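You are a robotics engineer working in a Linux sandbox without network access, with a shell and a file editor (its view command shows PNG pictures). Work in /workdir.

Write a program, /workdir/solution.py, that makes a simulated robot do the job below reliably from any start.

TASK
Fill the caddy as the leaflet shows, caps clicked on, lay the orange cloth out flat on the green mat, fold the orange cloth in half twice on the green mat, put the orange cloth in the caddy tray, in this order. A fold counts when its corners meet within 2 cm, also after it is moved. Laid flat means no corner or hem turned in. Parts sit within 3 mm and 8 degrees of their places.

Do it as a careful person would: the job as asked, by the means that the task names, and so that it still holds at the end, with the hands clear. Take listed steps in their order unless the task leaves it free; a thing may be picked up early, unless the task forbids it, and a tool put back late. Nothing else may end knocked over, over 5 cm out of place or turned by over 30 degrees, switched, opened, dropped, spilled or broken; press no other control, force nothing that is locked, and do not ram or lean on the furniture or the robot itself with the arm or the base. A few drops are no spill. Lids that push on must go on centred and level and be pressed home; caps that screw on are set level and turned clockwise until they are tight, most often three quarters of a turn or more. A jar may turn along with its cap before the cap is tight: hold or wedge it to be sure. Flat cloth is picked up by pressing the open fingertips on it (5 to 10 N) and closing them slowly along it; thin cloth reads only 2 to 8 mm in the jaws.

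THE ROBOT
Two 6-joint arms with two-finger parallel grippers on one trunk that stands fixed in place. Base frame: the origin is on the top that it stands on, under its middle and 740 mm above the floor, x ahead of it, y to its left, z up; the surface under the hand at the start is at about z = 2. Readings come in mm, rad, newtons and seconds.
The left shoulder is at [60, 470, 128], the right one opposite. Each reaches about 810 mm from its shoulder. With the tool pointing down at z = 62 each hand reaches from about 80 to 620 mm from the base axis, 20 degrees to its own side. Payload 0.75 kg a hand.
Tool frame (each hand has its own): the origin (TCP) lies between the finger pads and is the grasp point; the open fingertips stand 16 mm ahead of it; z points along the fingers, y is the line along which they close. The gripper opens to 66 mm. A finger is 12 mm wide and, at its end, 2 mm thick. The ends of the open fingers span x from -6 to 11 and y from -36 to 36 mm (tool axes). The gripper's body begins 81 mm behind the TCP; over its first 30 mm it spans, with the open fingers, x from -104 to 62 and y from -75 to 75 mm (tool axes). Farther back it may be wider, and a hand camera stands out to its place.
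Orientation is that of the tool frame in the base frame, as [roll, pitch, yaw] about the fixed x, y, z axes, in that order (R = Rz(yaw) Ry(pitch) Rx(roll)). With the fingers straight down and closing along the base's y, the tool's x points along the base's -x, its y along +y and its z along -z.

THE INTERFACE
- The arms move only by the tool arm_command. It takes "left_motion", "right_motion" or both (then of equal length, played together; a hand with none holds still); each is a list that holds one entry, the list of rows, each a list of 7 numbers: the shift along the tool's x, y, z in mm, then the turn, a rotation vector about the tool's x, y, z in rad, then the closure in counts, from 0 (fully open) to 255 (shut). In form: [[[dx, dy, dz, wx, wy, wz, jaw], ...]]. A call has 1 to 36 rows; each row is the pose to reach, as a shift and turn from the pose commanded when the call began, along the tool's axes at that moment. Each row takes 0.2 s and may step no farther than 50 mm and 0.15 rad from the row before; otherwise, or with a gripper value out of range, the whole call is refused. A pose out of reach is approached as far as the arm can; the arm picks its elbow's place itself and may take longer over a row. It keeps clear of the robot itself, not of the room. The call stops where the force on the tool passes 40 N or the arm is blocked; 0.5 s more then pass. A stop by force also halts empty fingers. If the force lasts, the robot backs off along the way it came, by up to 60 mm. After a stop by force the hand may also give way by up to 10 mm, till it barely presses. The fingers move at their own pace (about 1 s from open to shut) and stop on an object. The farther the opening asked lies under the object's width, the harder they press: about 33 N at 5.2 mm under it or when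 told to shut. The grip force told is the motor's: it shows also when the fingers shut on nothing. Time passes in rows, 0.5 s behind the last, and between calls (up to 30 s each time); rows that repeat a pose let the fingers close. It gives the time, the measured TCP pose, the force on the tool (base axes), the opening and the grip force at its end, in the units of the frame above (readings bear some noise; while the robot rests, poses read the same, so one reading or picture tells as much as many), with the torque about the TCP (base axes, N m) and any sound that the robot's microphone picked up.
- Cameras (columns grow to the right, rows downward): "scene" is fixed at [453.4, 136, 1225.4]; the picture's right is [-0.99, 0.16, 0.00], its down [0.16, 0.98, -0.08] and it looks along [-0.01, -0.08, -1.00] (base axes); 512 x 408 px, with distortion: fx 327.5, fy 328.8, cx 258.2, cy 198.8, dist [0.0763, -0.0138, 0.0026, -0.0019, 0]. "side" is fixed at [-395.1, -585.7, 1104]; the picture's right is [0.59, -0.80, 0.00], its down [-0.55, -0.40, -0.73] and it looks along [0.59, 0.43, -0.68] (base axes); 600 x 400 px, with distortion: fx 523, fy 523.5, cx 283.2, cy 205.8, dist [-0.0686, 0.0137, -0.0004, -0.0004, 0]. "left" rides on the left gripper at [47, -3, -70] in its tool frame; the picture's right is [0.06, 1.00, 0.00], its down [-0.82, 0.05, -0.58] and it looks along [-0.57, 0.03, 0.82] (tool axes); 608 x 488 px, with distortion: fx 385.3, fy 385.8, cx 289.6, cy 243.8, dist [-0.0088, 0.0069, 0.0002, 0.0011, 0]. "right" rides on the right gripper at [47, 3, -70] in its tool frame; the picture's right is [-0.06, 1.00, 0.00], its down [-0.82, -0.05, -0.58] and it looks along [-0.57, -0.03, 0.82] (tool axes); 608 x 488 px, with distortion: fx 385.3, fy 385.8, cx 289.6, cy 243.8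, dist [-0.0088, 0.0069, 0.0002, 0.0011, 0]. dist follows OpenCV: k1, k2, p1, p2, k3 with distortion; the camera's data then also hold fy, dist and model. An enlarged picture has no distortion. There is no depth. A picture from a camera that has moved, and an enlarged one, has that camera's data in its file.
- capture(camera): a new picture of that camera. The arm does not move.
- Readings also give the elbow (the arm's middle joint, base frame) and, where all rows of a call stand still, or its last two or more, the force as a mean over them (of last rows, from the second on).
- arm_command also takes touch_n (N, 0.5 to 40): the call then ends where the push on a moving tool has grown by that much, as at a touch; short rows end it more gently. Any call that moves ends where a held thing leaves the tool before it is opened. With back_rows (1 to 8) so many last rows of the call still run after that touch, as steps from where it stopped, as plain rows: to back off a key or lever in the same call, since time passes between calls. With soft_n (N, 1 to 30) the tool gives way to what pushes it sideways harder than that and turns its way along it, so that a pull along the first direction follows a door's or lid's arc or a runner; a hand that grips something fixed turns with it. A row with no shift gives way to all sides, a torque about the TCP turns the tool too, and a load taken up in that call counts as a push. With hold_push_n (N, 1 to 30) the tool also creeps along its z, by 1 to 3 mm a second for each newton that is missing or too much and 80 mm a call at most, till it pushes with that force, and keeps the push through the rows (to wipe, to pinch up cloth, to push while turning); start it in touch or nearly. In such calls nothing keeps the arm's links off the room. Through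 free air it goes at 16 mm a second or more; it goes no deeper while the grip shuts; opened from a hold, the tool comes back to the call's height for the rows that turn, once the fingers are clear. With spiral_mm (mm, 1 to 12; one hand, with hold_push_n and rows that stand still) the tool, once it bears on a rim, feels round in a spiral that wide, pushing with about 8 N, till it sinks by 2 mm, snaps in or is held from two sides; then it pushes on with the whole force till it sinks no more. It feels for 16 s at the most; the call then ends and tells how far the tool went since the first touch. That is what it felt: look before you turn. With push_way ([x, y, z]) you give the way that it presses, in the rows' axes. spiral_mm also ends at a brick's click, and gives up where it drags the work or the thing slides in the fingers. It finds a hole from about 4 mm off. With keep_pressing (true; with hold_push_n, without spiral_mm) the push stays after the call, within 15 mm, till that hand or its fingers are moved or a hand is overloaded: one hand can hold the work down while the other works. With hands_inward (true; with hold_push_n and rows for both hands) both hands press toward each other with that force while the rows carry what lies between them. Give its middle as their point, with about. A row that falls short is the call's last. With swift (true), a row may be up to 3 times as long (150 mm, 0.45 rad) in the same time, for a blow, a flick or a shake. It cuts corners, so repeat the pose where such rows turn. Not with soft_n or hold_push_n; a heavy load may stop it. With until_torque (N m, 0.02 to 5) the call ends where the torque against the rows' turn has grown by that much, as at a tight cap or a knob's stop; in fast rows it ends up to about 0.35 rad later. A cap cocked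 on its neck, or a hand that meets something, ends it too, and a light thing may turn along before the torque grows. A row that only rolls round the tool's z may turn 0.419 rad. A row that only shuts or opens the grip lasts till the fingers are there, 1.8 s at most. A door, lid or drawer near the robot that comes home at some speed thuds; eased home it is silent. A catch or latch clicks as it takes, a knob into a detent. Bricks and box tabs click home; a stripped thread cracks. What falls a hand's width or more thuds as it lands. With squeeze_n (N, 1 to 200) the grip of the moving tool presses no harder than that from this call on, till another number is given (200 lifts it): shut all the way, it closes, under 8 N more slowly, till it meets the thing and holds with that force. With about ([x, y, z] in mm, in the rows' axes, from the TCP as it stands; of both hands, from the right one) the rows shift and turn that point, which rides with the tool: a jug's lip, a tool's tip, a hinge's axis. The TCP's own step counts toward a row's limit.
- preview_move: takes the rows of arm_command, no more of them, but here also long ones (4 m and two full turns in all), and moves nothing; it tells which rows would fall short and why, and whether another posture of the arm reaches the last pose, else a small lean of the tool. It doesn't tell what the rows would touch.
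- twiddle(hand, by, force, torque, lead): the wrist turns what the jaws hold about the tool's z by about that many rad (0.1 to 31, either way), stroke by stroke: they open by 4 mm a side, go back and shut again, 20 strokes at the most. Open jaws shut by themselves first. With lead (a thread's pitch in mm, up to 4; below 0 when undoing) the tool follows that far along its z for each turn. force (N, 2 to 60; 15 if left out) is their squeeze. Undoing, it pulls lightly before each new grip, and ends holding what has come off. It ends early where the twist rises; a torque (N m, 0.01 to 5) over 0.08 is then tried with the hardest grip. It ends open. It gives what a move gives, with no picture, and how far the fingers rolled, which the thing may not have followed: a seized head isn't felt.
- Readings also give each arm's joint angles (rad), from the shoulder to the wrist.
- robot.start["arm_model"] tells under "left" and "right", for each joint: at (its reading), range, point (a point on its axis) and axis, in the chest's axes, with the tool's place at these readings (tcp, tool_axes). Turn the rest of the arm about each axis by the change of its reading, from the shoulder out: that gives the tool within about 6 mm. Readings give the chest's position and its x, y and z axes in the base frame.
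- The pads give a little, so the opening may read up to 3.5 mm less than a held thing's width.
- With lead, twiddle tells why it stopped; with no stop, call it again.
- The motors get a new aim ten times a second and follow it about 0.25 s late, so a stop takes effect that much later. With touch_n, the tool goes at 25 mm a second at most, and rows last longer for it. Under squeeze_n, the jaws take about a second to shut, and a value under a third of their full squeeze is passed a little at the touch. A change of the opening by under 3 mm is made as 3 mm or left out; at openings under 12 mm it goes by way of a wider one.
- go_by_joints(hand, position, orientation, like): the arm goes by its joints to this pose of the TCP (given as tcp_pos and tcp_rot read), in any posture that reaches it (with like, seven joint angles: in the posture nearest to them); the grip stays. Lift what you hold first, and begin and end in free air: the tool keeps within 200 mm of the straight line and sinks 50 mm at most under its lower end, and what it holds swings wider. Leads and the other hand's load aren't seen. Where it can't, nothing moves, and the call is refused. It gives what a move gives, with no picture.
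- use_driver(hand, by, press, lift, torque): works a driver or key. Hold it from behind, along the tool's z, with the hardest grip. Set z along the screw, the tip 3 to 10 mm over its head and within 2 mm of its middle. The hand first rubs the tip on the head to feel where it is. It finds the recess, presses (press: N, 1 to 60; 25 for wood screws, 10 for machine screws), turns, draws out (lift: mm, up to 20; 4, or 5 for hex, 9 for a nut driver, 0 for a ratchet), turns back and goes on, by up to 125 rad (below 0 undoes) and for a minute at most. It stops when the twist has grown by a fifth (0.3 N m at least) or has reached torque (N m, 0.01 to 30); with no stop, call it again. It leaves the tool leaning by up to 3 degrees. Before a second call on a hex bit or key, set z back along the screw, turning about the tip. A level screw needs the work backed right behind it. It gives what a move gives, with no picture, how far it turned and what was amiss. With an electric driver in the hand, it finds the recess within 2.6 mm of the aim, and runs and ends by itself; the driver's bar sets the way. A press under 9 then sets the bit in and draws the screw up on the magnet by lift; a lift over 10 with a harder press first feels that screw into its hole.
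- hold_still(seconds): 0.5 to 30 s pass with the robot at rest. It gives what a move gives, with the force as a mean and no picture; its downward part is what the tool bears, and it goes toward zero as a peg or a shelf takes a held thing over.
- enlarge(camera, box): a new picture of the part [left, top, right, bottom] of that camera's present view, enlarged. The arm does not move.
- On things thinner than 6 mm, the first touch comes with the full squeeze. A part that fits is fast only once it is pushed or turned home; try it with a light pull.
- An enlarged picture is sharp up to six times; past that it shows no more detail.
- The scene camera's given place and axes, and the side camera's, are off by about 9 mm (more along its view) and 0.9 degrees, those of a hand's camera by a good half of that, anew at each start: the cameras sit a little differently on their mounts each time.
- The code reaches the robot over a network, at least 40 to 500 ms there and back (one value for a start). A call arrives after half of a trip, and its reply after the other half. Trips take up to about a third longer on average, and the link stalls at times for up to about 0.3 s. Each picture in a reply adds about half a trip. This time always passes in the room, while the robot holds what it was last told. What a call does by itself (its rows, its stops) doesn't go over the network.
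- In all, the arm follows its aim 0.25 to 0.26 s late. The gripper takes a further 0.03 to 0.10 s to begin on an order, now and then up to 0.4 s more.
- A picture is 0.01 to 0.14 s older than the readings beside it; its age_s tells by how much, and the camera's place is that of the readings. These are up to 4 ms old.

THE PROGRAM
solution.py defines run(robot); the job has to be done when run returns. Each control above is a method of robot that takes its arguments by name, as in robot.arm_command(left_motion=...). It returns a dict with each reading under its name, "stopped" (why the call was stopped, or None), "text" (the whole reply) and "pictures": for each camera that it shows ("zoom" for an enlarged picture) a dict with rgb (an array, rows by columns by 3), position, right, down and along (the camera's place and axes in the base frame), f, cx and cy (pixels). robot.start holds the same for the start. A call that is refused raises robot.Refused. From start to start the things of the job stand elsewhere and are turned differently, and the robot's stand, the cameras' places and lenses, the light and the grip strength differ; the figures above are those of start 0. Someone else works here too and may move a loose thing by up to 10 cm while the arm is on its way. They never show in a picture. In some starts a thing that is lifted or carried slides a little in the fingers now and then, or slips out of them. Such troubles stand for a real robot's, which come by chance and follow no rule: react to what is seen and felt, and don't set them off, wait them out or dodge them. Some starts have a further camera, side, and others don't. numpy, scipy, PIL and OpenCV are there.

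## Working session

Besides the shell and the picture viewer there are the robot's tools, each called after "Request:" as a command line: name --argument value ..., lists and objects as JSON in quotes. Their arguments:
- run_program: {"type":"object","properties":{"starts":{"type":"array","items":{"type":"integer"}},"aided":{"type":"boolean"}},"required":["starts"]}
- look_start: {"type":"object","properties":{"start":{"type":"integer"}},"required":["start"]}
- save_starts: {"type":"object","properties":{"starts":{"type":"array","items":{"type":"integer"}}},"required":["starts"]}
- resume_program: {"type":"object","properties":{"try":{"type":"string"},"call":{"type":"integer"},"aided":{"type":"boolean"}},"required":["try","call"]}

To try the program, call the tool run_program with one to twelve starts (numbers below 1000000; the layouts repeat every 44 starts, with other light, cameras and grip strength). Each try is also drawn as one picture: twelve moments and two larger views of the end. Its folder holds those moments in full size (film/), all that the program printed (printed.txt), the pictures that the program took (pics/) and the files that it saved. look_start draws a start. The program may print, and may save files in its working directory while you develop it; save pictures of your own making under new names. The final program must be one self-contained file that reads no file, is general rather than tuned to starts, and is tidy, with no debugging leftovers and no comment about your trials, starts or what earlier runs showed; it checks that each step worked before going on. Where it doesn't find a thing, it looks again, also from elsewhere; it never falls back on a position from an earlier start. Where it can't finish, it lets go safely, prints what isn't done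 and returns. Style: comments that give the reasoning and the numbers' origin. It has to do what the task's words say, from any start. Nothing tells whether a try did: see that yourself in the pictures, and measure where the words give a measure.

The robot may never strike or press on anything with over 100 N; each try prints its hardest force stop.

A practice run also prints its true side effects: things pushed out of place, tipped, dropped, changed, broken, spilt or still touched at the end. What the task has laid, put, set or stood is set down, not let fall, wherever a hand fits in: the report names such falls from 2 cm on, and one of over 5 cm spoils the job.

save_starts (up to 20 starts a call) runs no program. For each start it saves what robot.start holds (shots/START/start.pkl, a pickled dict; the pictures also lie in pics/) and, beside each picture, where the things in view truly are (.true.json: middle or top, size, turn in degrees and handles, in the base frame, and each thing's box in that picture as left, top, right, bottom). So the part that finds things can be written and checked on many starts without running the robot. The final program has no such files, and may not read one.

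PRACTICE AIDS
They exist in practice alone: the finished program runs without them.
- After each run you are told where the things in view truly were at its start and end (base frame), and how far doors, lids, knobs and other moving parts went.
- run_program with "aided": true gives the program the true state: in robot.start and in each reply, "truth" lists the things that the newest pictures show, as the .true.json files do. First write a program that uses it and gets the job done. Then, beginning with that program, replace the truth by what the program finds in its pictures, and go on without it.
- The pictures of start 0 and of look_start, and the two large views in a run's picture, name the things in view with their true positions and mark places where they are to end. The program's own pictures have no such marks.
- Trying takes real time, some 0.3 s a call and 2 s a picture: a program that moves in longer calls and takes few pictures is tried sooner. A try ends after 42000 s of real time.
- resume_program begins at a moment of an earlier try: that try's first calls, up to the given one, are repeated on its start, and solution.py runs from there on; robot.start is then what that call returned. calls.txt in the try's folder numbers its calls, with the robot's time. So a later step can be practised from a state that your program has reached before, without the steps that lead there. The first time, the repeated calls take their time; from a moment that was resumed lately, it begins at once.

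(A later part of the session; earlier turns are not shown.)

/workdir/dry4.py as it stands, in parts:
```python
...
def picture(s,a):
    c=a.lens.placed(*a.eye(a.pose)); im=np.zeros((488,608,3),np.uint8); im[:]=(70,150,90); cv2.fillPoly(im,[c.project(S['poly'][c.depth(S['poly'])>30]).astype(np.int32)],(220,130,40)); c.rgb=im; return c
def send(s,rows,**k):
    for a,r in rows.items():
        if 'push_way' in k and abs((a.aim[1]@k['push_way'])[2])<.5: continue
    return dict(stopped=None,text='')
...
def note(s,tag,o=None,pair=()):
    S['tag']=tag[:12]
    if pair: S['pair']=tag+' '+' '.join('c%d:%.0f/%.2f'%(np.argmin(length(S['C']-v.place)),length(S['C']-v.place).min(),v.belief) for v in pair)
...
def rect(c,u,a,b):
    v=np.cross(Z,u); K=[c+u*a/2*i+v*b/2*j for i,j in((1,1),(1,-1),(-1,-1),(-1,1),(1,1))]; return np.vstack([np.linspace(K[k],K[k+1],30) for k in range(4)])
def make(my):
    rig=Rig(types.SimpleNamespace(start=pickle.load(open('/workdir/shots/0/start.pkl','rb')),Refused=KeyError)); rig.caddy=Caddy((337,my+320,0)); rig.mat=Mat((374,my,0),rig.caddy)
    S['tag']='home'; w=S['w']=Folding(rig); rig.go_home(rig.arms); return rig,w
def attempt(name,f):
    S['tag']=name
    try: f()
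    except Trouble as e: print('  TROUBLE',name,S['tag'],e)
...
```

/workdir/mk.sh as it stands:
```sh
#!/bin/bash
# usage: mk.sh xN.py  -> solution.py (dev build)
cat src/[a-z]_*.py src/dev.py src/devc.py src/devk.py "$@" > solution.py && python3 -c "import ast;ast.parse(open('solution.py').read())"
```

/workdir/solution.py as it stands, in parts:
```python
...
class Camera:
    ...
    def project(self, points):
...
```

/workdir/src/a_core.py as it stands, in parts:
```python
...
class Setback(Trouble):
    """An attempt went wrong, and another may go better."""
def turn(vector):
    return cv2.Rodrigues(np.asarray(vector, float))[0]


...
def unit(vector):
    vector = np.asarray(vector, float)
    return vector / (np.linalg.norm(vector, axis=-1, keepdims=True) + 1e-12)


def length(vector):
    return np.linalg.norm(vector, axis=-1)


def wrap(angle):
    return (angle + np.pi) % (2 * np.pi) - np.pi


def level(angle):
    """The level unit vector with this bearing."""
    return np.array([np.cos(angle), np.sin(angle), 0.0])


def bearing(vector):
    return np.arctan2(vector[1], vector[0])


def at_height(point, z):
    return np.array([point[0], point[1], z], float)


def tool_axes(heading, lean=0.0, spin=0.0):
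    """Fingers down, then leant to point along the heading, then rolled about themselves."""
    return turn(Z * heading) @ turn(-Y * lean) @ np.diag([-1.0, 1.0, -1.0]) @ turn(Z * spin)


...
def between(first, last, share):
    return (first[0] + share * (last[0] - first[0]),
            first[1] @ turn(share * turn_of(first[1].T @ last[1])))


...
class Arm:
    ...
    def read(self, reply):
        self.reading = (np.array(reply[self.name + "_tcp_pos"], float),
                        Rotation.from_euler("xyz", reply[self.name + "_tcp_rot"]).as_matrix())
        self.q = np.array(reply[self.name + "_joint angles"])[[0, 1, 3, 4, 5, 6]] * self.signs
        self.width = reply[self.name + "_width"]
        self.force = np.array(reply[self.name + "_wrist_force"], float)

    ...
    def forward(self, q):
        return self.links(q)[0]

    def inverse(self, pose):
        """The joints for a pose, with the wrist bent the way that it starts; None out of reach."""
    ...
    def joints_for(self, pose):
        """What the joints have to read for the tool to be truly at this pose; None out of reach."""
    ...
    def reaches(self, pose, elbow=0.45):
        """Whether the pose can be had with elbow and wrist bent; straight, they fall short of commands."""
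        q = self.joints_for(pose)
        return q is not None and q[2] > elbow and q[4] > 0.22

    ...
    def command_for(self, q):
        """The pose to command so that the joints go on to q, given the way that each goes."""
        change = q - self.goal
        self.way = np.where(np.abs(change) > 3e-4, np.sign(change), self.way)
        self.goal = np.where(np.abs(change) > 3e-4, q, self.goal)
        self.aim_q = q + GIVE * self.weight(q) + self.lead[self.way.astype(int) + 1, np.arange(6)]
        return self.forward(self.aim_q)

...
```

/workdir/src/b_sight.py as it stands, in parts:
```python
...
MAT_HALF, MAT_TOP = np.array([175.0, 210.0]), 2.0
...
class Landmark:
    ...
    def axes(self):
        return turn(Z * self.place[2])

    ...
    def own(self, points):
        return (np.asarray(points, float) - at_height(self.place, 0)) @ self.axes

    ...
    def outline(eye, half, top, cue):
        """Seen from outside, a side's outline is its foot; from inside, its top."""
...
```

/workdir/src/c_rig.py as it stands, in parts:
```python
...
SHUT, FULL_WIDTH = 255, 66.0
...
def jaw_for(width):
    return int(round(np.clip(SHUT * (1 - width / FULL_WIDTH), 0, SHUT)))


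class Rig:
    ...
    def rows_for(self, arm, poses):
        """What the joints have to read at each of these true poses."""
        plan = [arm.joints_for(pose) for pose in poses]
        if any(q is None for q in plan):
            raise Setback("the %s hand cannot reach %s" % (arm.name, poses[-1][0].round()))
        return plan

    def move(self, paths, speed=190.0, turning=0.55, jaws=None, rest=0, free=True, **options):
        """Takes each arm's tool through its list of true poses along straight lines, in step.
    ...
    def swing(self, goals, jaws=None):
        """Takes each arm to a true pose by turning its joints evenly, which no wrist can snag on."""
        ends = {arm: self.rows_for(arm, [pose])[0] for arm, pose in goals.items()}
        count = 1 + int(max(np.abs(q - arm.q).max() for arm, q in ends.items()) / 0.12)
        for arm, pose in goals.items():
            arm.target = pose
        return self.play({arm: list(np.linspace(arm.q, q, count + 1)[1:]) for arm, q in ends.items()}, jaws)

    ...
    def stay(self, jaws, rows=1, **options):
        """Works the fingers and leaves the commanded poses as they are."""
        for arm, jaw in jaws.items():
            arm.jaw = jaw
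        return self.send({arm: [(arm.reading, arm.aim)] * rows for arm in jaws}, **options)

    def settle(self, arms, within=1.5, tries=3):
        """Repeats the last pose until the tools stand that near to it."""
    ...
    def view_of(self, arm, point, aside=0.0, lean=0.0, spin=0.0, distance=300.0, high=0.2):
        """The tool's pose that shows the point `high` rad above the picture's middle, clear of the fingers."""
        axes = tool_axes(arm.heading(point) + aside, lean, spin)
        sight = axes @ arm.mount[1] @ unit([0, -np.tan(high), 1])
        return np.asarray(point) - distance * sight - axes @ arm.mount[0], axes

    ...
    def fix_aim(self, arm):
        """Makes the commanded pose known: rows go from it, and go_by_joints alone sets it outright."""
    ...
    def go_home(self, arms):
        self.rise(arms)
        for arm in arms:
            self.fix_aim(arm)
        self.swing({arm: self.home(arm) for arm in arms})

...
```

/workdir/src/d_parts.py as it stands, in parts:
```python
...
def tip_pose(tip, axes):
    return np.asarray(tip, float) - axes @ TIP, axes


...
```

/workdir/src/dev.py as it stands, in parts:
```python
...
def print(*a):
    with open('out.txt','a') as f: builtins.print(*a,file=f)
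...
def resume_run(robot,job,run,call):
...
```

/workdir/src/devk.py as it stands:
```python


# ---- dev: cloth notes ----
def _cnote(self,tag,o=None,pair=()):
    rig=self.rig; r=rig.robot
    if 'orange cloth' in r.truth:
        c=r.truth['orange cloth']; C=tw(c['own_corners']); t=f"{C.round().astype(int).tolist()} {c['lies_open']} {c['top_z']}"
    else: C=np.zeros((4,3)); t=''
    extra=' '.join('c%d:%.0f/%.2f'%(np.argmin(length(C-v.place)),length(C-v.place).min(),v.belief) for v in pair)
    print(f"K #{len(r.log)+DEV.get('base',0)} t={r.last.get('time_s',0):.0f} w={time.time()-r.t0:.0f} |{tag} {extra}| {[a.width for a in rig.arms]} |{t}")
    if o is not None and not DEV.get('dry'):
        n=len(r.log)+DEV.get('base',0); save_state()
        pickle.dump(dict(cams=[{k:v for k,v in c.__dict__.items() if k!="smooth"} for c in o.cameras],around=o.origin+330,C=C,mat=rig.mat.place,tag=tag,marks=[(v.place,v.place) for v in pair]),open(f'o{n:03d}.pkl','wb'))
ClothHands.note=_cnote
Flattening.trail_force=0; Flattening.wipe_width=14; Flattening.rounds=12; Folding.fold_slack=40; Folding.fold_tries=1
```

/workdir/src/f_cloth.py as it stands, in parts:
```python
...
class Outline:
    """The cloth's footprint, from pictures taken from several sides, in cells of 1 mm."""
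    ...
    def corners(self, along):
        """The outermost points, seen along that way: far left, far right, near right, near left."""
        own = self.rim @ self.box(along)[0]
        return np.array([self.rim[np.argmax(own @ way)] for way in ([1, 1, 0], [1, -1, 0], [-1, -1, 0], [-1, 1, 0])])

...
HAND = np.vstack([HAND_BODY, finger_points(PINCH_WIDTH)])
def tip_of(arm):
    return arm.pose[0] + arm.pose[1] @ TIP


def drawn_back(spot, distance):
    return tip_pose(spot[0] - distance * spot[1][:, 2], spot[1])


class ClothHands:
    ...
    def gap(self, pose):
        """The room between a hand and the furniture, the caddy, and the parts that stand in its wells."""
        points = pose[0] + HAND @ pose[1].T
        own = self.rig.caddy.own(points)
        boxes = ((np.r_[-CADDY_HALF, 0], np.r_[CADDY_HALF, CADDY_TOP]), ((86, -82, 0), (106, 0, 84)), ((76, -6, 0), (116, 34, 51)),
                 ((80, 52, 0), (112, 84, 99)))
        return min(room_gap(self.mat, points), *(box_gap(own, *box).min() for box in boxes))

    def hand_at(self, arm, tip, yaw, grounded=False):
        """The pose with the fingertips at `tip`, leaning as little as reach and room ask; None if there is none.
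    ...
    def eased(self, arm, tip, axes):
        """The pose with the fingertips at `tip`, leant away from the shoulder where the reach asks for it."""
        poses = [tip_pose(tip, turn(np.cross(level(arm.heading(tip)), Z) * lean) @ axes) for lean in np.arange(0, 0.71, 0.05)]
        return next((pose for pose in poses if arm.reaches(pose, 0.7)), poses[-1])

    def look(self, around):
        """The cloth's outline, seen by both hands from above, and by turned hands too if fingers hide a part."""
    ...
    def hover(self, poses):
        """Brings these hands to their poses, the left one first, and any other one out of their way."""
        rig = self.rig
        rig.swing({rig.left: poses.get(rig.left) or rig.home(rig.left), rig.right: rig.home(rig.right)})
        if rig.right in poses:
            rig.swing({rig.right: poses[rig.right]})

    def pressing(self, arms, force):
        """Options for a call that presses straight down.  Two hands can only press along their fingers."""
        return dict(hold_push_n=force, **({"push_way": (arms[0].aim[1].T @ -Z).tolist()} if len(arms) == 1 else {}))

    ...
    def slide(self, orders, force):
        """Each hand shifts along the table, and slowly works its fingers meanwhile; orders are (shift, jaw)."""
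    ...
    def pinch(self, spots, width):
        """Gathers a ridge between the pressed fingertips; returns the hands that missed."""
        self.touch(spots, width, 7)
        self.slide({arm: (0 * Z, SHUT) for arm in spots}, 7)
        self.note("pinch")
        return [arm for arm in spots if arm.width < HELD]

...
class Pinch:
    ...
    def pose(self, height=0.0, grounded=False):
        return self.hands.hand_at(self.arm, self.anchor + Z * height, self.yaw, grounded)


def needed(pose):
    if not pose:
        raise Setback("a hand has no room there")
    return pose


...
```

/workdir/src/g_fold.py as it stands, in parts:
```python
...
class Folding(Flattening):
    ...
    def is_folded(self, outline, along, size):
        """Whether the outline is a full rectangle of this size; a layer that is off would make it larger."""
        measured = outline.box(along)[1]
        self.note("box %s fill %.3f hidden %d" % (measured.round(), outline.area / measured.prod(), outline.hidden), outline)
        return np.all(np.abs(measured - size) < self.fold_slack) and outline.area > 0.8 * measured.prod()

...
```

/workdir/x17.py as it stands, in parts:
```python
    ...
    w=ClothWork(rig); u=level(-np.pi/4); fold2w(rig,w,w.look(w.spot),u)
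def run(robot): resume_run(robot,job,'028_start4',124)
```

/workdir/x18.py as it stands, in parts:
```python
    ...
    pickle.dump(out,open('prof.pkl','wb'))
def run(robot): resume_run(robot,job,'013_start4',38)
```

View /workdir/start0/pics/000_scene.png

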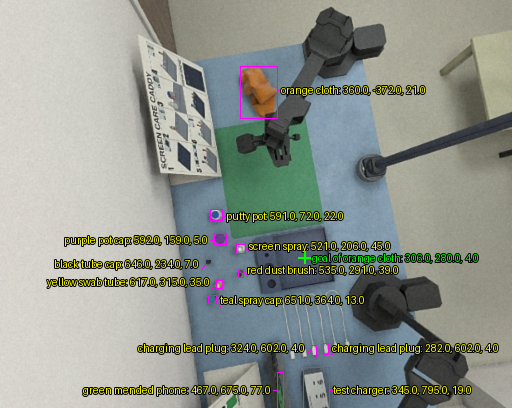

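```bash
cd /workdir && grep -n "^TIP\|def tip_pose" -A2 src/*.py | head -12; ls runs/028_start4/*.pkl runs/036_start14/s*.pkl runs/036_start19/s*.pkl | tr '\n' ' '; echo; cat kl.py | head -20; cat mont.py | head -20; ls runs/029_start4/pics | head -5; cat > x31.py <<'EOF'
class F3(Folding):
    def shot(self,tag,*arms):
        for a in arms: self.rig.picture(a)
        self.note(tag)
    def lower_tip(self,arm):
        y=arm.pose[1][:,1]; return tip_of(arm)-y*np.sign(y[2])*(arm.width/2+1)
    def shovel(self,point,axes,width):
        """pose with the lower fingertip at point"""
        y=axes[:,1]; return tip_pose(point+y*np.sign(y[2])*(width/2+1),axes)
    def clamp_fold(self,arm,edge,inward,spin,lean,width,depth):
        rig=self.rig; axes=tool_axes(bearing(inward),lean,spin)
        self.hover({arm:drawn_back((edge,axes),90)})
        edge=Outline([rig.picture(arm)],edge,120).edge(edge,inward,20)
        foot=at_height(edge-10*inward,2)
        rig.move({arm:[self.shovel(foot+20*Z,axes,width)]},jaws={arm:jaw_for(width)}); rig.settle([arm],1.5,2)
        rig.move({arm:[self.shovel(foot+3*Z,axes,width)]},speed=60,free=False)
        rig.stay({arm:arm.jaw},rows=3,**self.pressing([arm],2))
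        print('  lower tip',self.lower_tip(arm)-edge); self.shot('down',arm)
        for lag in (3,0):
            missing=(edge+depth*inward-self.lower_tip(arm))@inward
            if missing>2: self.slide({arm:((missing+lag)*inward,arm.jaw)},2)
        print('  lower tip',self.lower_tip(arm)-edge); self.shot('slid',arm)
        self.slide({arm:(0*Z,SHUT)},2)
        print('  tip',tip_of(arm)-edge); self.shot('clamped',arm)
    def fold_second(self,outline,n):
        rig,L,R=self.rig,self.rig.left,self.rig.right
        hem_end,hem_start,P,Q=outline.corners(n); c=unit(hem_end+Q-hem_start-P); n=np.cross(c,Z)
        print('corners',hem_end,hem_start,P,Q)
        self.clamp_fold(L,P+16*c,n,-np.pi/2,0.8,30,8)
        hp=L.pose[1]; p0=tip_of(L); L.target=None
        rig.move({L:[tip_pose(at_height(p0+13*n+8*c,60),hp)]},speed=60,free=False); self.shot('lifted',L)
        hk=tool_axes(bearing(c),1.05,self.kspin)
        entry=at_height(hem_start-55*n,5)
        rig.swing({R:drawn_back(( entry+40*Z,hk),120)},jaws={R:0}); self.shot('k hover',R)
        rig.move({R:[self.shovel(entry-20*c+10*Z,hk,66)]}); rig.settle([R],1.5,2)
        rig.move({R:[self.shovel(entry-20*c,hk,66)]},speed=60); self.shot('k before',R,L)
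        rig.move({R:[self.shovel(entry+20*c,hk,66)]},speed=50,free=False); self.shot('k in',R)
        rig.move({R:[self.shovel(entry+20*c+35*n,hk,66)]},speed=50,free=False); self.shot('k slid',R,L)
        k0=entry+22*c+35*n+18*Z
        R.jaw=SHUT; plan=rig.rows_for(R,[between(R.target,tip_pose(k0,hk),s) for s in np.linspace(.15,1,7)])
        rig.send({R:[(R.forward(q),R.command_for(q)) for q in plan]},gradually=True); R.target=tip_pose(k0,hk)
        self.shot('k shut',R,L)
        k1=at_height(hem_end-20*n-20*c,13); p1=at_height(Q-16*c+(p0-P)@n*n,15)
        paths={L:[],R:[]}
        for s in np.linspace(.2,1,9):
            a=s*np.pi; u=(1-np.cos(a))/2; up=88*np.sin(a)*Z
            paths[L].append(tip_pose(p0+(p1-p0)*u+up+4*np.sin(a)*n,hp@turn(Z*a*np.sign(hp[:,2]@-n))))
            paths[R].append(self.eased(R,k0+(k1-k0)*u+up,turn(-c*0.25*min(1,2*s))@turn(-n*1.05*min(1,1.6*s))@hk))
        rig.move({a:p[:4] for a,p in paths.items()},speed=90,turning=.8,free=False); self.shot('top',R,L)
        rig.move({a:p[4:] for a,p in paths.items()},speed=90,turning=.8,free=False); self.shot('over',R,L)
        rig.stay({L:jaw_for(18),R:jaw_for(18)},rows=3); self.shot('open',R,L)
        kf,pf=paths[R][-1],paths[L][-1]
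        rig.move({R:[(kf[0]+35*c,kf[1]),self.eased(R,k1+20*c+90*Z,kf[1])],L:[(pf[0]-22*n+12*Z,pf[1]),(pf[0]-50*n+80*Z,pf[1])]},speed=60,free=False); self.shot('off',R,L)
        for a in rig.arms: rig.fix_aim(a)
F3.kspin=-np.pi/2
def job(rig):
    r=rig.robot; r.quiet=True; w=F3(rig); o=w.look(w.middle); w.note('f1',o)
    w.fold_second(o,w.askew); o=w.look(w.middle+50*X+50*Y); w.is_folded(o,X,138)
def run(robot): resume_run(robot,job,'028_start4',124)
EOF
./mk.sh x31.py && cat > dry5.py <<'EOF'
exec(open('/workdir/dry4.py').read().split("if len(sys.argv)==1")[0])
rig,w=make(-40); w.__class__=F3
S['poly']=rect(w.middle,w.askew,140,276); o=w.look(w.middle)
for ks in (-np.pi/2,np.pi/2):
    F3.kspin=ks; print('kspin',ks); rig.go_home(rig.arms)
    def nt(s,tag,o=None,pair=()): S['tag']=tag; print(tag,[a.q.round(1) for a in rig.arms],rig.right.pose[1][:,0])
    ClothHands.note=nt
    attempt('f2',lambda:w.fold_second(o,w.askew))
EOF
python3 dry5.py 2>&1 | head -70
```

```text
src/b_sight.py:13:TIP_CORNERS = np.array([[8.0, -33.3, 16.0], [8.0, 33.3, 16.0]])
src/b_sight.py-14-BRIGHTER, LESS_GREEN, LESS_SLATE = range(3)
src/b_sight.py-15-
--
src/d_parts.py:7:TIP = np.array([3.0, 0.0, 16.0])  # midway between the fingertips' ends, in the tool's axes
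src/d_parts.py-8-CRUISE = 118.0  # above the tallest thing among the parts, the capped spray in its well
src/d_parts.py-9-
--
src/d_parts.py:301:def tip_pose(tip, axes):
src/d_parts.py-302-    return np.asarray(tip, float) - axes @ TIP, axes
src/d_parts.py-303-
runs/028_start4/log.pkl runs/028_start4/o124.pkl runs/028_start4/o164.pkl runs/028_start4/s124.pkl runs/028_start4/s164.pkl runs/036_start14/s035.pkl runs/036_start14/s038.pkl runs/036_start14/s055.pkl runs/036_start14/s076.pkl runs/036_start14/s095.pkl runs/036_start14/s108.pkl runs/036_start14/s129.pkl runs/036_start14/s148.pkl runs/036_start14/s177.pkl runs/036_start14/s199.pkl runs/036_start14/s225.pkl runs/036_start14/s248.pkl runs/036_start14/s276.pkl runs/036_start14/s294.pkl runs/036_start14/s333.pkl runs/036_start14/s346.pkl runs/036_start19/s035.pkl runs/036_start19/s038.pkl runs/036_start19/s056.pkl runs/036_start19/s080.pkl runs/036_start19/s102.pkl runs/036_start19/s129.pkl runs/036_start19/s152.pkl runs/036_start19/s182.pkl runs/036_start19/s202.pkl runs/036_start19/s246.pkl runs/036_start19/s260.pkl 
"""compact cloth log: kl.py RUN starts|all [tags regex]"""
import sys,re,glob,ast,numpy as np
run=sys.argv[1]; S=sys.argv[2].split(',') if sys.argv[2]!='all' else sorted((d.split('start')[1] for d in glob.glob(f'runs/{run}_start*')),key=int); pat=sys.argv[3] if len(sys.argv)>3 else None
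for s in S:
    out=[]
    for l in open(f'runs/{run}_start{s}/out.txt'):
        if l.startswith('K '):
            h,tag,wd,t=l.rstrip().split('|'); tag=tag.strip(); n=h.split()[1]
            C=np.array(ast.literal_eval(t[:t.rindex(']')+1])) if t else None; op=t.split()[-2] if t else ''
            if pat:
                if re.search(pat,tag): out.append(f'\n  {n} {tag} {wd.strip()} {t.replace(" ","").replace("]]","]] ")}')
            elif tag.startswith('square'): out.append(f' {n}[{tag.split()[1][:4]}/{op}]')
            elif tag.startswith('pair'): out.append(' P('+' '.join(x.split('/')[0] for x in tag.split()[2:])+')')
            elif tag.startswith('taut'): out.append('t'+tag.split()[1]+'/'+tag.split()[3])
            elif tag.startswith('setback'): out.append(' !'+tag[8:40])
            elif tag in('shut','pinch'): out.append('x' if '0.0' in wd.replace(' ','').strip('[]').split(',') else '.')
            elif tag.startswith('box'): out.append(f' {tag}')
            elif tag in('trail','smooth','flat','end'): out.append(' '+tag.upper())
        elif re.match(r'VARIANT|\w*(Error|Trouble|Setback|Refused)',l): out.append(' '+l.strip()[:90])
    print(s,''.join(out))
import sys,cv2,numpy as np
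def mont(files,out,cols=4,w=480,h=384,labels=None):
    ims=[]
    for i,f in enumerate(files):
        im=cv2.imread(f) if isinstance(f,str) else f
        s=min(w/im.shape[1],h/im.shape[0])
        im=cv2.resize(im,None,fx=s,fy=s,interpolation=cv2.INTER_AREA if s<1 else cv2.INTER_CUBIC)
        c=np.zeros((h,w,3),np.uint8); c[:im.shape[0],:im.shape[1]]=im[:h,:w]
        lab=labels[i] if labels else (f.split('/')[-1] if isinstance(f,str) else str(i))
        cv2.putText(c,str(lab),(4,16),0,0.5,(0,0,0),3);cv2.putText(c,str(lab),(4,16),0,0.5,(0,255,255),1)
        ims.append(c)
    while len(ims)%cols: ims.append(np.zeros((h,w,3),np.uint8))
    cv2.imwrite(out,np.vstack([np.hstack(ims[i:i+cols]) for i in range(0,len(ims),cols)]))
if __name__=='__main__':
    mont(sys.argv[5:],sys.argv[1],int(sys.argv[2]),int(sys.argv[3]),int(sys.argv[4]))
156_right.json
156_right.png
158_left.json
158_left.png
159_right.json
kspin -1.5707963267948966
corners [494.6  -1.2   3. ] [ 300.1 -196.2    3. ] [202.4 -99.    3. ] [396.3  96.6   3. ]
  TROUBLE f2 f2 the left hand cannot reach [162. -32.  77.]
kspin 1.5707963267948966
corners [494.6  -1.2   3. ] [ 300.1 -196.2    3. ] [202.4 -99.    3. ] [396.3  96.6   3. ]
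  TROUBLE f2 f2 the left hand cannot reach [162. -32.  77.]
```

```bash
cd /workdir && cat > lay2.py <<'EOF'
exec(open('/workdir/dry4.py').read().split("if len(sys.argv)==1")[0])
def marg(w,arm,poses):
    m=9; g=99; Q=[]
    for p in poses:
        q=arm.inverse(p)
        if q is None: return -9,0
        Q.append(q); m=min(m,q[2]-.6,q[4]-.25,2.1-q[4],2.9-abs(q[5]),2.9-abs(q[3]),1.2-q[1],3-q[2]); g=min(g,w.gap(p),length((p[0]+HAND@p[1].T)[:,:2]).min()-45,length((p[0]-200*p[1][:,2])[:2])-65)
    if len(Q)>1 and np.abs(np.diff(Q,axis=0)).max()>1.5: m=min(m,-5)
    return m,g
for my in (-40,-140):
  rig,w=make(my); L,R=rig.arms
  for th in (-45,-30,-15,0,15,30):
    c=level(np.radians(th)); n=np.cross(c,Z); best=[]
    for xc in range(310,391,15):
      for yc in range(-150,10,15):
        C=np.array([xc,yc,3.]); K=[C+138*i*c+69*j*n for i in(-1,1) for j in(-1,1)]
        if (np.abs(w.mat.own(np.array(K))[:,:2])>MAT_HALF-5).any(): continue
        P,H0,Q,H1=K; res=[]
        o=[]
        for sp in (-1,1):
          for g in (0,.35,-.35):
            ps=[]
            for s in np.linspace(0,1,7):
                a=s*np.pi; ps.append(tip_pose(P+16*c+8*n+244*c*(1-np.cos(a))/2+(88*np.sin(a)+10)*Z,tool_axes(bearing(n)+g*np.cos(a),.8,sp*np.pi/2+a*FL) if (FL:=-1) else 0))
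            o.append(marg(w,L,ps)+(sp,g))
        res.append(max(o,key=lambda r:min(r[0],r[1]/30)-.3*abs(r[3])))
        o=[]
        for sp in (-1,1):
          for g in (0,.35):
           for fin in (0,-.4):
            hk=tool_axes(bearing(c)+g,1.05,sp*np.pi/2); ps=[tip_pose(H0-55*n-20*c+30*Z,hk)]
            for s in np.linspace(0,1,7):
                a=s*np.pi; ps.append(tip_pose(H0-20*n+20*c+236*c*(1-np.cos(a))/2+(88*np.sin(a)+12)*Z,turn(-c*-0.25*min(1,2*s))@turn(n*(1.05-fin)*s*SG)@hk if (SG:=np.sign(np.cross(n,hk[:,2])@-c)) else 0))
            o.append(marg(w,R,ps)+(sp,g,fin))
        res.append(max(o,key=lambda r:min(r[0],r[1]/30)-.3*abs(r[3])-.3*r[4]))
        best.append((min(min(r[0],r[1]/30) for r in res),xc,yc,[np.round(r,2).tolist() for r in res]))
    best.sort(key=lambda b:-b[0])
    for b in best[:2]: print(my,th,'%.2f'%b[0],*b[1:])
print(turn(-c*-0.25)@-Z, n, np.sign(tool_axes(bearing(n),.8)[:,2]@-n), np.cross(-n,Z)@c)
EOF
python3 lay2.py 2>&1 | head -40
```

```text
-40 -45 -9.00 355 -90 [[-9, 0, -1, 0], [0.22, -9.3, -1.0, 0.35, -0.4]]
-40 -45 -9.00 355 -75 [[-9, 0, -1, 0], [0.14, -1.65, -1.0, 0.35, -0.4]]
-40 -30 -5.00 370 -45 [[-5.0, 8.86, -1.0, -0.35], [0.08, 17.57, -1.0, 0.0, -0.4]]
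-40 -30 -5.00 370 -30 [[-5.0, 2.78, -1.0, -0.35], [-0.21, 19.74, -1.0, 0.0, -0.4]]
-40 -15 -0.38 370 0 [[-0.2, 2.78, -1.0, 0.0], [0.11, -11.42, -1.0, 0.0, -0.4]]
-40 -15 -5.00 370 -135 [[-5.0, 8.55, -1.0, -0.35], [0.08, 13.25, -1.0, 0.35, 0.0]]
-40 0 -0.10 370 -150 [[-0.1, 18.2, 1.0, 0.0], [0.33, 14.37, -1.0, 0.0, 0.0]]
-40 0 -0.10 355 -150 [[-0.1, 18.2, 1.0, 0.0], [0.34, 29.37, -1.0, 0.0, 0.0]]
-40 15 -0.20 370 -135 [[0.08, 49.46, 1.0, 0.35], [0.2, -5.97, -1.0, 0.0, 0.0]]
-40 15 -0.20 370 -120 [[0.05, 40.63, 1.0, 0.35], [0.22, -5.97, -1.0, 0.0, 0.0]]
-40 30 -0.29 370 -75 [[-0.03, 12.11, 1.0, 0.0], [-0.09, -8.71, -1.0, 0.0, 0.0]]
-40 30 -5.00 370 -105 [[0.08, 27.07, 1.0, 0.35], [-5.0, -11.77, -1.0, 0.0, 0.0]]
-140 -45 -9.00 355 -150 [[-9, 0, -1, 0], [0.18, 22.0, -1.0, 0.0, -0.4]]
-140 -45 -9.00 355 -135 [[-9, 0, -1, 0], [0.13, 18.73, -1.0, 0.0, -0.4]]
-140 -30 -9.00 370 -150 [[-9, 0, -1, 0], [0.48, -14.56, -1.0, 0.0, -0.4]]
-140 -30 -9.00 370 -135 [[-9, 0, -1, 0], [0.45, -16.62, -1.0, 0.0, -0.4]]
-140 -15 -5.00 370 -135 [[-5.0, 6.96, -1.0, -0.35], [0.08, 13.25, -1.0, 0.35, 0.0]]
-140 -15 -5.00 370 -120 [[-5.0, 2.78, -1.0, -0.35], [0.1, 11.52, -1.0, 0.35, 0.0]]
-140 0 -0.10 370 -150 [[-0.1, 34.9, 1.0, 0.0], [0.33, 14.37, -1.0, 0.0, 0.0]]
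-140 0 -0.10 355 -150 [[-0.1, 34.9, 1.0, 0.0], [0.34, 29.37, -1.0, 0.0, 0.0]]
-140 15 0.02 370 -105 [[0.02, 2.16, 1.0, 0.35], [0.24, 1.71, -1.0, 0.0, 0.0]]
-140 15 -0.00 370 -90 [[-0.0, 1.73, 1.0, 0.35], [0.26, 14.5, -1.0, 0.0, 0.0]]
-140 30 -0.32 370 -75 [[-0.03, -9.71, 1.0, 0.0], [-0.09, 38.02, -1.0, 0.0, 0.0]]
-140 30 -2.30 385 -150 [[0.02, -1.97, 1.0, 0.0], [-0.18, -69.06, 1.0, 0.35, 0.0]]
[-0.1  0.2 -1. ] [ 0.5 -0.9  0. ] -1.0 1.0
```

```bash
cd /workdir && sed -i 's/self.clamp_fold(L,P+16\*c,n,-np.pi\/2,0.8,30,8)/self.clamp_fold(L,P+16*c,n,np.pi\/2,0.6,30,8)/; s/turn(-c\*0.25\*min/turn(c*0.25*min/' x31.py && ./mk.sh x31.py && sed -i 's/for ks in (-np.pi\/2,np.pi\/2)/for ks in (-np.pi\/2,)/' dry5.py && python3 dry5.py 2>&1 | head -40
```

```text
kspin -1.5707963267948966
corners [494.6  -1.2   3. ] [ 300.1 -196.2    3. ] [202.4 -99.    3. ] [396.3  96.6   3. ]
  lower tip [ 1.1 -1.1  9.9]
down [array([-1.4,  0.6,  1.5,  0.6,  0.6,  0.5]), array([ 0.3, -0.3,  1.8,  0. ,  1.7,  0. ])] [-1.  -0.3 -0. ]
  lower tip [ 1.1 -1.1  9.9]
slid [array([-1.4,  0.6,  1.5,  0.6,  0.6,  0.5]), array([ 0.3, -0.3,  1.8,  0. ,  1.7,  0. ])] [-1.  -0.3 -0. ]
  tip [ 2.3 -2.3 11. ]
clamped [array([-1.4,  0.6,  1.5,  0.6,  0.6,  0.5]), array([ 0.3, -0.3,  1.8,  0. ,  1.7,  0. ])] [-1.  -0.3 -0. ]
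lifted [array([-1.4,  0.6,  1.4,  0.5,  0.7,  0.6]), array([ 0.3, -0.3,  1.8,  0. ,  1.7,  0. ])] [-1.  -0.3 -0. ]
k hover [array([-1.4,  0.6,  1.4,  0.5,  0.7,  0.6]), array([ 1.6, -0.6,  2.9, -1.6,  0.7,  0.5])] [ 0.7 -0.7 -0. ]
k before [array([-1.4,  0.6,  1.4,  0.5,  0.7,  0.6]), array([ 1.2,  0.1,  2.7, -2.6,  0.7,  1.3])] [ 0.7 -0.7 -0. ]
k in [array([-1.4,  0.6,  1.4,  0.5,  0.7,  0.6]), array([ 1.2,  0.2,  2.6, -2.6,  0.7,  1.3])] [ 0.7 -0.7  0. ]
k slid [array([-1.4,  0.6,  1.4,  0.5,  0.7,  0.6]), array([ 1. ,  0.1,  2.6, -2.8,  0.7,  1.4])] [ 0.7 -0.7  0. ]
k shut [array([-1.4,  0.6,  1.4,  0.5,  0.7,  0.6]), array([ 1. ,  0.1,  2.6, -2.8,  0.7,  1.4])] [ 0.7 -0.7  0. ]
  TROUBLE f2 k shut the right hand cannot reach [382. -87. 122.]
```

```bash
cd /workdir && ls runs/013_start4/s*.pkl runs/013_start2/s*.pkl runs/013_start0/s*.pkl | tr '\n' ' '; cat > x31.py <<'EOF'
class F3(Folding):
    def shot(self,tag,*arms):
        for a in arms: self.rig.picture(a)
        self.note(tag)
    def shovel(self,point,axes,width):
        """pose with the lower fingertip at point"""
        y=axes[:,1]; return tip_pose(point+y*np.sign(y[2])*(width/2+1),axes)
    def tilted(self,arm,tip,axes,about,tilt):
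        for t in np.arange(tilt,-0.25,-0.05):
            pose=tip_pose(tip,turn(about*t)@axes)
            if arm.reaches(pose,0.7) and self.gap(pose)>6: return pose
        return self.eased(arm,tip,turn(about*(tilt if arm is self.rig.left else -0.2))@axes)
    def fold_first(self,outline):
        rig,L,R=self.rig,self.rig.left,self.rig.right
        far_left,far_right,near_right,near_left=outline.corners(X)
        ends=(near_left+near_right)/2,(far_left+far_right)/2; along=unit(ends[1]-ends[0]); inwards=along,-along
        spots={}
        for arm,end,inward,yaw in zip(rig.arms,ends,inwards,(bearing(-along),bearing(along))):
            tip=outline.edge(end,inward)+11*inward; spots[arm]=tip,needed(self.hand_at(arm,tip,yaw,True))[1]
        self.hover({arm:self.eased(arm,tip+110*Z,axes) for arm,(tip,axes) in spots.items()})
        for arm,inward in zip(rig.arms,inwards):
            tip,axes=spots[arm]
            spots[arm]=Outline([rig.picture(arm)],tip,120).edge(tip-11*inward,inward,12)+11*inward,axes
        if self.pinch(spots,30): raise Setback('missed')
        c=self.c; lead=np.cross(Z,c); end=self.centre+55*lead
        tips=[spots[a][0] for a in rig.arms]; middle=np.mean(tips,0); half=at_height(tips[1]-tips[0],0)/2; angle=wrap(bearing(c)-bearing(half))
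        def go(steps,arms=rig.arms,**o):
            rig.move({arm:[self.tilted(arm,at_height(place,z)+(1 if arm is R else -1)*turn(Z*angle*share)@half,turn(Z*angle*share)@tool_axes(bearing(-along if arm is L else along)),-c,tilt) for place,z,share,tilt in steps] for arm in arms},speed=105,free=False,**o)
        steps=[(end-back*lead,z,1,tilt) for back,z,tilt in [(162,167,0.4),(103,96,0.5),(35,28,0.6),(0,11,0.6)]]
        start=steps[0][0]
        go([(middle,50,0,0),(middle+0.15*(start-middle),162,0,0)],rest=1)
        go([((middle+start)/2,169,0.5,.2),steps[0]],rest=3); self.note('hang')
        go(steps[1:]); self.note('laid')
        rig.stay({R:jaw_for(16)},rows=3)
        go([(end+20*lead,12,1,.6),(end+22*lead,60,1,.3),(end+10*lead,150,1,0)],[R]); rig.fix_aim(R)
        rig.swing({R:next(p for p in (rig.view_of(R,self.centre,0,l,0,420,.15) for l in np.arange(0,.9,.1)) if R.reaches(p,.6))},jaws={R:0})
        return Outline([rig.look(R)],self.centre)
    def fold_second(self,outline):
        rig,L,R=self.rig,self.rig.left,self.rig.right
        hem_end,hem_start,P,Q=outline.corners(np.cross(self.c,Z)); c=unit(hem_end-hem_start); n=np.cross(c,Z)
        print('corners',hem_end,hem_start,P,Q,'tip',tip_of(L))
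        hp=L.pose[1]; p0=tip_of(L); L.target=None
        rig.move({L:[tip_pose(at_height(p0+13*n+5*c,self.high),hp)]},speed=60,free=False); self.shot('lifted',L)
        hk=tool_axes(bearing(c),1.05,-np.pi/2)
        entry=at_height(hem_start-55*n,5)
        rig.swing({R:drawn_back((entry+40*Z,hk),60)},jaws={R:0}); self.shot('k hover',R)
        rig.move({R:[self.shovel(entry-20*c+10*Z,hk,66)]}); rig.settle([R],1.5,2)
        rig.move({R:[self.shovel(entry-20*c,hk,66)]},speed=60); self.shot('k before',R,L)
        rig.move({R:[self.shovel(entry+20*c,hk,66)]},speed=50,free=False); self.shot('k in',R)
        rig.move({R:[self.shovel(entry+20*c+35*n,hk,66)]},speed=50,free=False); self.shot('k slid',R,L)
        k0=entry+22*c+35*n+18*Z
        R.jaw=SHUT; plan=rig.rows_for(R,[between(R.target,tip_pose(k0,hk),s) for s in np.linspace(.15,1,7)])
        rig.send({R:[(R.forward(q),R.command_for(q)) for q in plan]},gradually=True); R.target=tip_pose(k0,hk)
        self.shot('k shut',R,L)
        k1=at_height(hem_end-20*n-20*c,12); p1=at_height(Q-11*c+14*n,15)
        paths={L:[],R:[]}
        for s in np.linspace(.2,1,9):
            a=s*np.pi; u=(1-np.cos(a))/2; up=88*np.sin(a)*Z
            paths[L].append(self.eased(L,p0+(p1-p0)*u+up+4*np.sin(a)*n,hp@turn(-Z*a)))
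            paths[R].append(self.eased(R,k0+(k1-k0)*u+up,turn(c*0.25*min(1,2*s))@turn(-n*1.05*min(1,1.3*s))@hk))
        rig.move({a:p[:4] for a,p in paths.items()},speed=90,turning=.8,free=False); self.shot('top',R,L)
        rig.move({a:p[4:] for a,p in paths.items()},speed=90,turning=.8,free=False); self.shot('over',R,L)
        rig.stay({L:jaw_for(18),R:jaw_for(18)},rows=3); self.shot('open',R,L)
        kf,pf=paths[R][-1],paths[L][-1]
        rig.move({R:[(kf[0]+27*c,kf[1]),self.eased(R,k1+20*c+90*Z,kf[1])],L:[(pf[0]-22*n+12*Z,pf[1]),self.eased(L,p1-50*n+80*Z,pf[1])]},speed=60,free=False); self.shot('off',R,L)
        for a in rig.arms: rig.fix_aim(a)
F3.c=level(np.radians(10)); F3.centre=np.array([355,-120,3.]); F3.high=60
def job(rig):
    r=rig.robot; r.quiet=True; w=F3(rig); o=w.look(w.spot); w.note('flat',o)
    o=w.fold_first(o); w.note('f1',o)
    w.fold_second(o); o=w.look(w.centre+70*w.c); w.is_folded(o,X,138)
def run(robot): resume_run(robot,job,'013_start4',104)
EOF
./mk.sh x31.py && cat > dry5.py <<'EOF'
exec(open('/workdir/dry4.py').read().split("if len(sys.argv)==1")[0])
rig,w=make(-40); w.__class__=F3
def nt(s,tag,o=None,pair=()):
    S['tag']=tag; print(tag,[a.q.round(1) for a in rig.arms],[a.pose[1][:,2].round(1) for a in rig.arms])
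    if tag=='laid': S['poly']=rect(w.centre,w.c,276,140)
ClothHands.note=nt
S['poly']=rect(w.spot,X,276,276); o=w.look(w.spot)
attempt('f',lambda:w.fold_second(w.fold_first(o)))
EOF
python3 dry5.py 2>&1 | sed 's/array//g' | head -50
```

```text
runs/013_start0/s038.pkl runs/013_start0/s051.pkl runs/013_start0/s068.pkl runs/013_start0/s090.pkl runs/013_start2/s038.pkl runs/013_start2/s051.pkl runs/013_start2/s068.pkl runs/013_start2/s086.pkl runs/013_start2/s108.pkl runs/013_start2/s123.pkl runs/013_start2/s137.pkl runs/013_start4/s038.pkl runs/013_start4/s051.pkl runs/013_start4/s065.pkl runs/013_start4/s082.pkl runs/013_start4/s104.pkl   TROUBLE f f the cloth is not where it was
```

```bash
cd /workdir && sed -i 's/    except Trouble as e: print(.  TROUBLE.,name,S\[.tag.\],e)/    except Trouble as e: print("  TROUBLE",name,S["tag"],e,[f.lineno for f in traceback.extract_tb(e.__traceback__)],traceback.extract_tb(e.__traceback__)[-2].line[:90])/' dry4.py && python3 dry5.py 2>&1 | sed 's/array//g' | head -20; python3 - <<'EOF' 2>&1 | head
import sys; sys.argv=['x']
exec(open('/workdir/dry4.py').read().split("if len(sys.argv)==1")[0])
rig,w=make(-40); L,R=rig.arms
for arm,tip,yaw in ((L,[232,-15,3.],np.pi),(R,[486,-15,3.],0)):
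    p=w.hand_at(arm,np.array(tip),yaw,True); print(p and (p[1][:,2],arm.joints_for(p)))
    if p: e=w.eased(arm,np.array(tip)+110*Z,p[1]); print(e[1][:,2],arm.joints_for(e))
EOF
```

```text
  TROUBLE f f the cloth is not where it was [32, 8, 2446, 1763] 
(array([ 0.,  0., -1.]), array([-1.2,  0.7,  1.3,  0. ,  1.2,  1.9]))
[ 0.  0. -1.] [-1.2  0.6  1.1  0.   1.5  1.9]
(array([ 0.3,  0. , -0.9]), array([ 0.9,  1. ,  0.8, -0.3,  1.2,  1. ]))
[ 0.4  0.1 -0.9] [ 0.9  0.8  0.7 -0.3  1.3  1. ]
```

```bash
cd /workdir && sed -n '2446p;1763p' solution.py; python3 - <<'EOF' 2>&1 | head
import sys; sys.argv=['x']
exec(open('/workdir/dry4.py').read().split("if len(sys.argv)==1")[0])
rig,w=make(-40); L,R=rig.arms
S['poly']=rect(w.spot,X,276,276); o=w.look(w.spot); print(o.corners(X))
for arm,tip,yaw in ((L,[232,-15,3.],np.pi),(R,[486,-15,3.],0)):
    p=w.hand_at(arm,np.array(tip),yaw,True); e=w.eased(arm,np.array(tip)+110*Z,p[1]); arm.q=arm.joints_for(e); c=rig.picture(arm); oo=Outline([c],np.array(tip),120); print(c.project(np.array(tip)),oo.area,oo.rim.min(0),oo.rim.max(0))
EOF
```

```text
            raise Setback("the cloth is not where it was")
            spots[arm]=Outline([rig.picture(arm)],tip,120).edge(tip-11*inward,inward,12)+11*inward,axes
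[[ 496.4  122.2    3. ]
 [ 496.1 -151.3    3. ]
 [ 222.1 -152.3    3. ]
 [ 221.7  123.3    3. ]]
[290.   85.5] 11265 [ 221. -135.    3.] [274. 105.   3.]
[262.5 -25.5] 848 [ 485.2 -126.2    3. ] [497.   -4.1   3. ]
```

```bash
cd /workdir && sed -i 's/self.hover({arm:self.eased(arm,tip+110\*Z,axes) for arm,(tip,axes) in spots.items()})/self.hover({arm:drawn_back(spot,100) for arm,spot in spots.items()})/' x31.py && ./mk.sh x31.py && python3 dry5.py 2>&1 | sed 's/array//g' | head -40
```

```text
pinch [([-1.2,  0.7,  1.3,  0. ,  1.2,  1.9]), ([ 0.9,  1. ,  0.7, -0.3,  1.2,  1. ])] [([-0.,  0., -1.]), ([ 0.3, -0. , -0.9])]
  WARN pinch right [488. -19.  65.] elbow 0.73 pitch 1.22 step 0.12 gap 3
hang [([-1.3,  0.8,  0.8, -0.1,  0.6,  1.7]), ([ 0.6,  0.7,  0.7, -0.1,  1.8,  0.4])] [([ 0.2, -0.8, -0.5]), ([ 0. , -0.1, -1. ])]
  WARN hang right [480. -81.  44.] elbow 0.73 pitch 1.29 step 0.08 gap -9
laid [([-1.3,  0.6,  1.6, -0.2,  0.4,  1.8]), ([0.7, 0.9, 0.8, 0.2, 1.3, 0.5])] [([ 0.1, -0.6, -0.8]), ([-0. ,  0.2, -1. ])]
  WARN laid right [470. -27.  28.] elbow 0.79 pitch 1.27 step 0.05 gap 0
corners [ 501.8 -163.8    3. ] [ 232.1 -211.4    3. ] [207.2 -75.8   3. ] [478.1 -27.4   3. ] tip [220.2 -87.9  11. ]
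lifted [([-1.3,  0.5,  1.5, -0.1,  0.6,  1.8]), ([ 0.9, -0.1,  1.4,  0. ,  1.8,  0. ])] [([ 0.1, -0.6, -0.8]), ([-0.,  0., -1.])]
k hover [([-1.3,  0.5,  1.5, -0.1,  0.6,  1.8]), ([ 1.8,  0.1,  2.3, -1.2,  1.2,  0.9])] [([ 0.1, -0.6, -0.8]), ([ 0.9,  0.2, -0.5])]
k before [([-1.3,  0.5,  1.5, -0.1,  0.6,  1.8]), ([ 1.7,  0.3,  2.4, -1.4,  1.1,  1. ])] [([ 0.1, -0.6, -0.8]), ([ 0.9,  0.2, -0.5])]
k in [([-1.3,  0.5,  1.5, -0.1,  0.6,  1.8]), ([ 1.5,  0.3,  2.3, -1.5,  1. ,  1. ])] [([ 0.1, -0.6, -0.8]), ([ 0.9,  0.2, -0.5])]
k slid [([-1.3,  0.5,  1.5, -0.1,  0.6,  1.8]), ([ 1.5,  0.2,  2.5, -1.5,  1. ,  1. ])] [([ 0.1, -0.6, -0.8]), ([ 0.9,  0.2, -0.5])]
k shut [([-1.3,  0.5,  1.5, -0.1,  0.6,  1.8]), ([ 1.5,  0.2,  2.5, -1.5,  1. ,  1. ])] [([ 0.1, -0.6, -0.8]), ([ 0.9,  0.2, -0.5])]
  HANDS k shut 2
top [([-1. ,  0.5,  1.3, -0.3,  0.8,  0.5]), ([ 0.8,  0. ,  2. , -0. ,  0.7, -0.9])] [([ 0.1, -0.6, -0.8]), ([ 0.3,  0.3, -0.9])]
  HANDS top 16
over [([-0.8,  0.9,  1. , -0.5,  0.8, -0.7]), ([ 0.6,  0.6,  1.3,  0.3,  1.1, -1.3])] [([ 0.1, -0.6, -0.8]), ([-0. ,  0.2, -1. ])]
open [([-0.8,  0.9,  1. , -0.5,  0.8, -0.7]), ([ 0.6,  0.6,  1.3,  0.3,  1.1, -1.3])] [([ 0.1, -0.6, -0.8]), ([-0. ,  0.2, -1. ])]
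  WARN open right [ 505. -144.   28.] elbow 1.01 pitch 1.13 step 0.06 gap -12
off [([-0.7,  0.6,  1.2, -0.5,  0.9, -0.7]), ([ 0.6,  0.6,  1. ,  0.2,  1.4, -1.2])] [([ 0.1, -0.6, -0.8]), ([-0. ,  0.2, -1. ])]
```

```bash
cd /workdir && sed -i 's/F3.c=level(np.radians(10)); F3.centre=np.array(\[355,-120,3.\])/F3.c=level(0); F3.centre=np.array([345,-115,3.])/; s/(bearing(-along),bearing(along))/(bearing(-along),bearing(-along))/; s/tool_axes(bearing(-along if arm is L else along))/tool_axes(bearing(-along))/; s/turn(c\*0.25\*min(1,2\*s))/turn(c*(0.2*s+0.45*np.sin(a)))/' x31.py && ./mk.sh x31.py && python3 dry5.py 2>&1 | sed 's/array//g' | head -40
```

```text
pinch [([-1.2,  0.7,  1.3,  0. ,  1.2,  1.9]), ([ 0.9,  1. ,  0.7, -0.2,  1.3, -2.2])] [([-0.,  0., -1.]), ([ 0.3, -0. , -1. ])]
hang [([-1.3,  0.8,  0.8, -0.2,  0.8,  1.9]), ([ 0.7,  0.6,  0.8, -0.3,  1.9, -2.5])] [([ 0.1, -0.7, -0.7]), ([-0. , -0.4, -0.9])]
laid [([-1.2,  0.5,  1.7, -0.5,  0.4,  2.3]), ([ 0.8,  0.9,  0.8,  0. ,  1.4, -2.4])] [([-0. , -0.6, -0.8]), ([-0.,  0., -1.])]
corners [ 482.7 -183.6    3. ] [ 207.7 -184.3    3. ] [208.1 -44.1   3. ] [482.6 -44.3   3. ] tip [218.1 -60.   11. ]
lifted [([-1.2,  0.4,  1.6, -0.4,  0.6,  2.2]), ([ 0.9, -0.1,  1.4,  0. ,  1.8,  0. ])] [([-0. , -0.6, -0.8]), ([ 0.,  0., -1.])]
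k hover [([-1.2,  0.4,  1.6, -0.4,  0.6,  2.2]), ([ 1.8,  0.3,  2.1, -1. ,  1.4,  0.8])] [([-0. , -0.6, -0.8]), ([ 0.9,  0. , -0.5])]
k before [([-1.2,  0.4,  1.6, -0.4,  0.6,  2.2]), ([ 1.7,  0.4,  2.1, -1.2,  1.2,  0.9])] [([-0. , -0.6, -0.8]), ([ 0.9,  0. , -0.5])]
k in [([-1.2,  0.4,  1.6, -0.4,  0.6,  2.2]), ([ 1.6,  0.4,  2.1, -1.2,  1.2,  0.9])] [([-0. , -0.6, -0.8]), ([ 0.9,  0. , -0.5])]
k slid [([-1.2,  0.4,  1.6, -0.4,  0.6,  2.2]), ([ 1.6,  0.3,  2.3, -1.3,  1.1,  0.9])] [([-0. , -0.6, -0.8]), ([ 0.9,  0. , -0.5])]
k shut [([-1.2,  0.4,  1.6, -0.4,  0.6,  2.2]), ([ 1.6,  0.3,  2.3, -1.3,  1.1,  0.9])] [([-0. , -0.6, -0.8]), ([ 0.9,  0. , -0.5])]
top [([-1. ,  0.6,  1.2, -0.4,  0.9,  0.8]), ([ 0.8, -0.1,  2.2,  0.3,  0.4, -0.9])] [([-0. , -0.6, -0.8]), ([ 0.4,  0.5, -0.8])]
  HANDS top 15
over [([-0.8,  1. ,  0.7, -0.5,  1. , -0.6]), ([ 0.6,  0.6,  1.4,  0.2,  1. , -1.1])] [([-0. , -0.6, -0.8]), ([-0. ,  0.2, -1. ])]
open [([-0.8,  1. ,  0.7, -0.5,  1. , -0.6]), ([ 0.6,  0.6,  1.4,  0.2,  1. , -1.1])] [([-0. , -0.6, -0.8]), ([-0. ,  0.2, -1. ])]
off [([-0.7,  0.8,  0.9, -0.5,  1.1, -0.6]), ([ 0.6,  0.5,  1.2,  0.2,  1.3, -1. ])] [([-0. , -0.6, -0.8]), ([-0. ,  0.2, -1. ])]
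```

Request:
resume_program --try "013_start4" --call 104 --aided true

```text
start 4: the program ran to its end; ended at 226 s after 18 calls; force stops 0; side effects: ck cloth is still touched; picture: runs/037_start4/film.png
truly, at the start (base frame, mm): screen spray middle [591.0, 235.0, 45.0], turned 178.0 degrees; putty pot middle [669.0, 275.0, 22.0], turned -3.0 degrees; red dust brush middle [560.0, 317.0, 39.0], turned -81.0 degrees; yellow swab tube middle [461.0, 411.0, 35.0], turned 150.0 degrees; teal spray cap middle [656.0, -19.0, 13.0], turned -50.0 degrees; purple pot cap middle [680.0, 442.0, 5.0], turned -62.0 degrees; black tube cap middle [689.0, 157.0, 7.0], turned 75.0 degrees; orange cloth middle [283.0, -396.0, 15.0], its own corners [[262.0, -416.0, 1.0], [351.0, -465.0, 1.0], [293.0, -464.0, 33.0], [276.0, -298.0, 1.0]], 21% lying open; green mat top [374.0, -40.0, 2.0], turned -90.0 degrees; caddy tray top [306.0, 280.0, 4.0], turned -90.0 degrees; yellow mended phone middle [467.0, 755.0, 77.0], turned -90.0 degrees; green mended phone middle [467.0, 675.0, 77.0], turned -90.0 degrees; test charger middle [345.0, 795.0, 19.0], turned -90.0 degrees; blue mended phone middle [467.0, 835.0, 77.0], turned -90.0 degrees; black mended phone middle [467.0, 595.0, 77.0], turned -90.0 degrees; charging lead plug middle [324.0, 602.0, 4.0], turned 0.0 degrees
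truly, at the end (base frame, mm): screen spray middle [591.0, 235.0, 45.0], turned 178.0 degrees; putty pot middle [669.0, 275.0, 22.0], turned -3.0 degrees; red dust brush middle [560.0, 317.0, 39.0], turned -81.0 degrees; yellow swab tube middle [461.0, 411.0, 35.0], turned 150.0 degrees; teal spray cap middle [656.0, -19.0, 13.0], turned -50.0 degrees; purple pot cap middle [680.0, 442.0, 5.0], turned -62.0 degrees; black tube cap middle [689.0, 157.0, 7.0], turned 75.0 degrees; orange cloth middle [361.0, -4.0, 3.0], its own corners [[217.0, 124.0, 5.0], [230.0, -147.0, 4.0], [506.0, -127.0, 3.0], [493.0, 134.0, 6.0]], 98% lying open; green mat top [374.0, -40.0, 2.0], turned -90.0 degrees; caddy tray top [306.0, 280.0, 4.0], turned -90.0 degrees; care caddy middle [337.0, 280.0, 12.0], turned -90.0 degrees; caddy leaflet middle [646.0, -285.0, 133.0], turned -90.0 degrees
```

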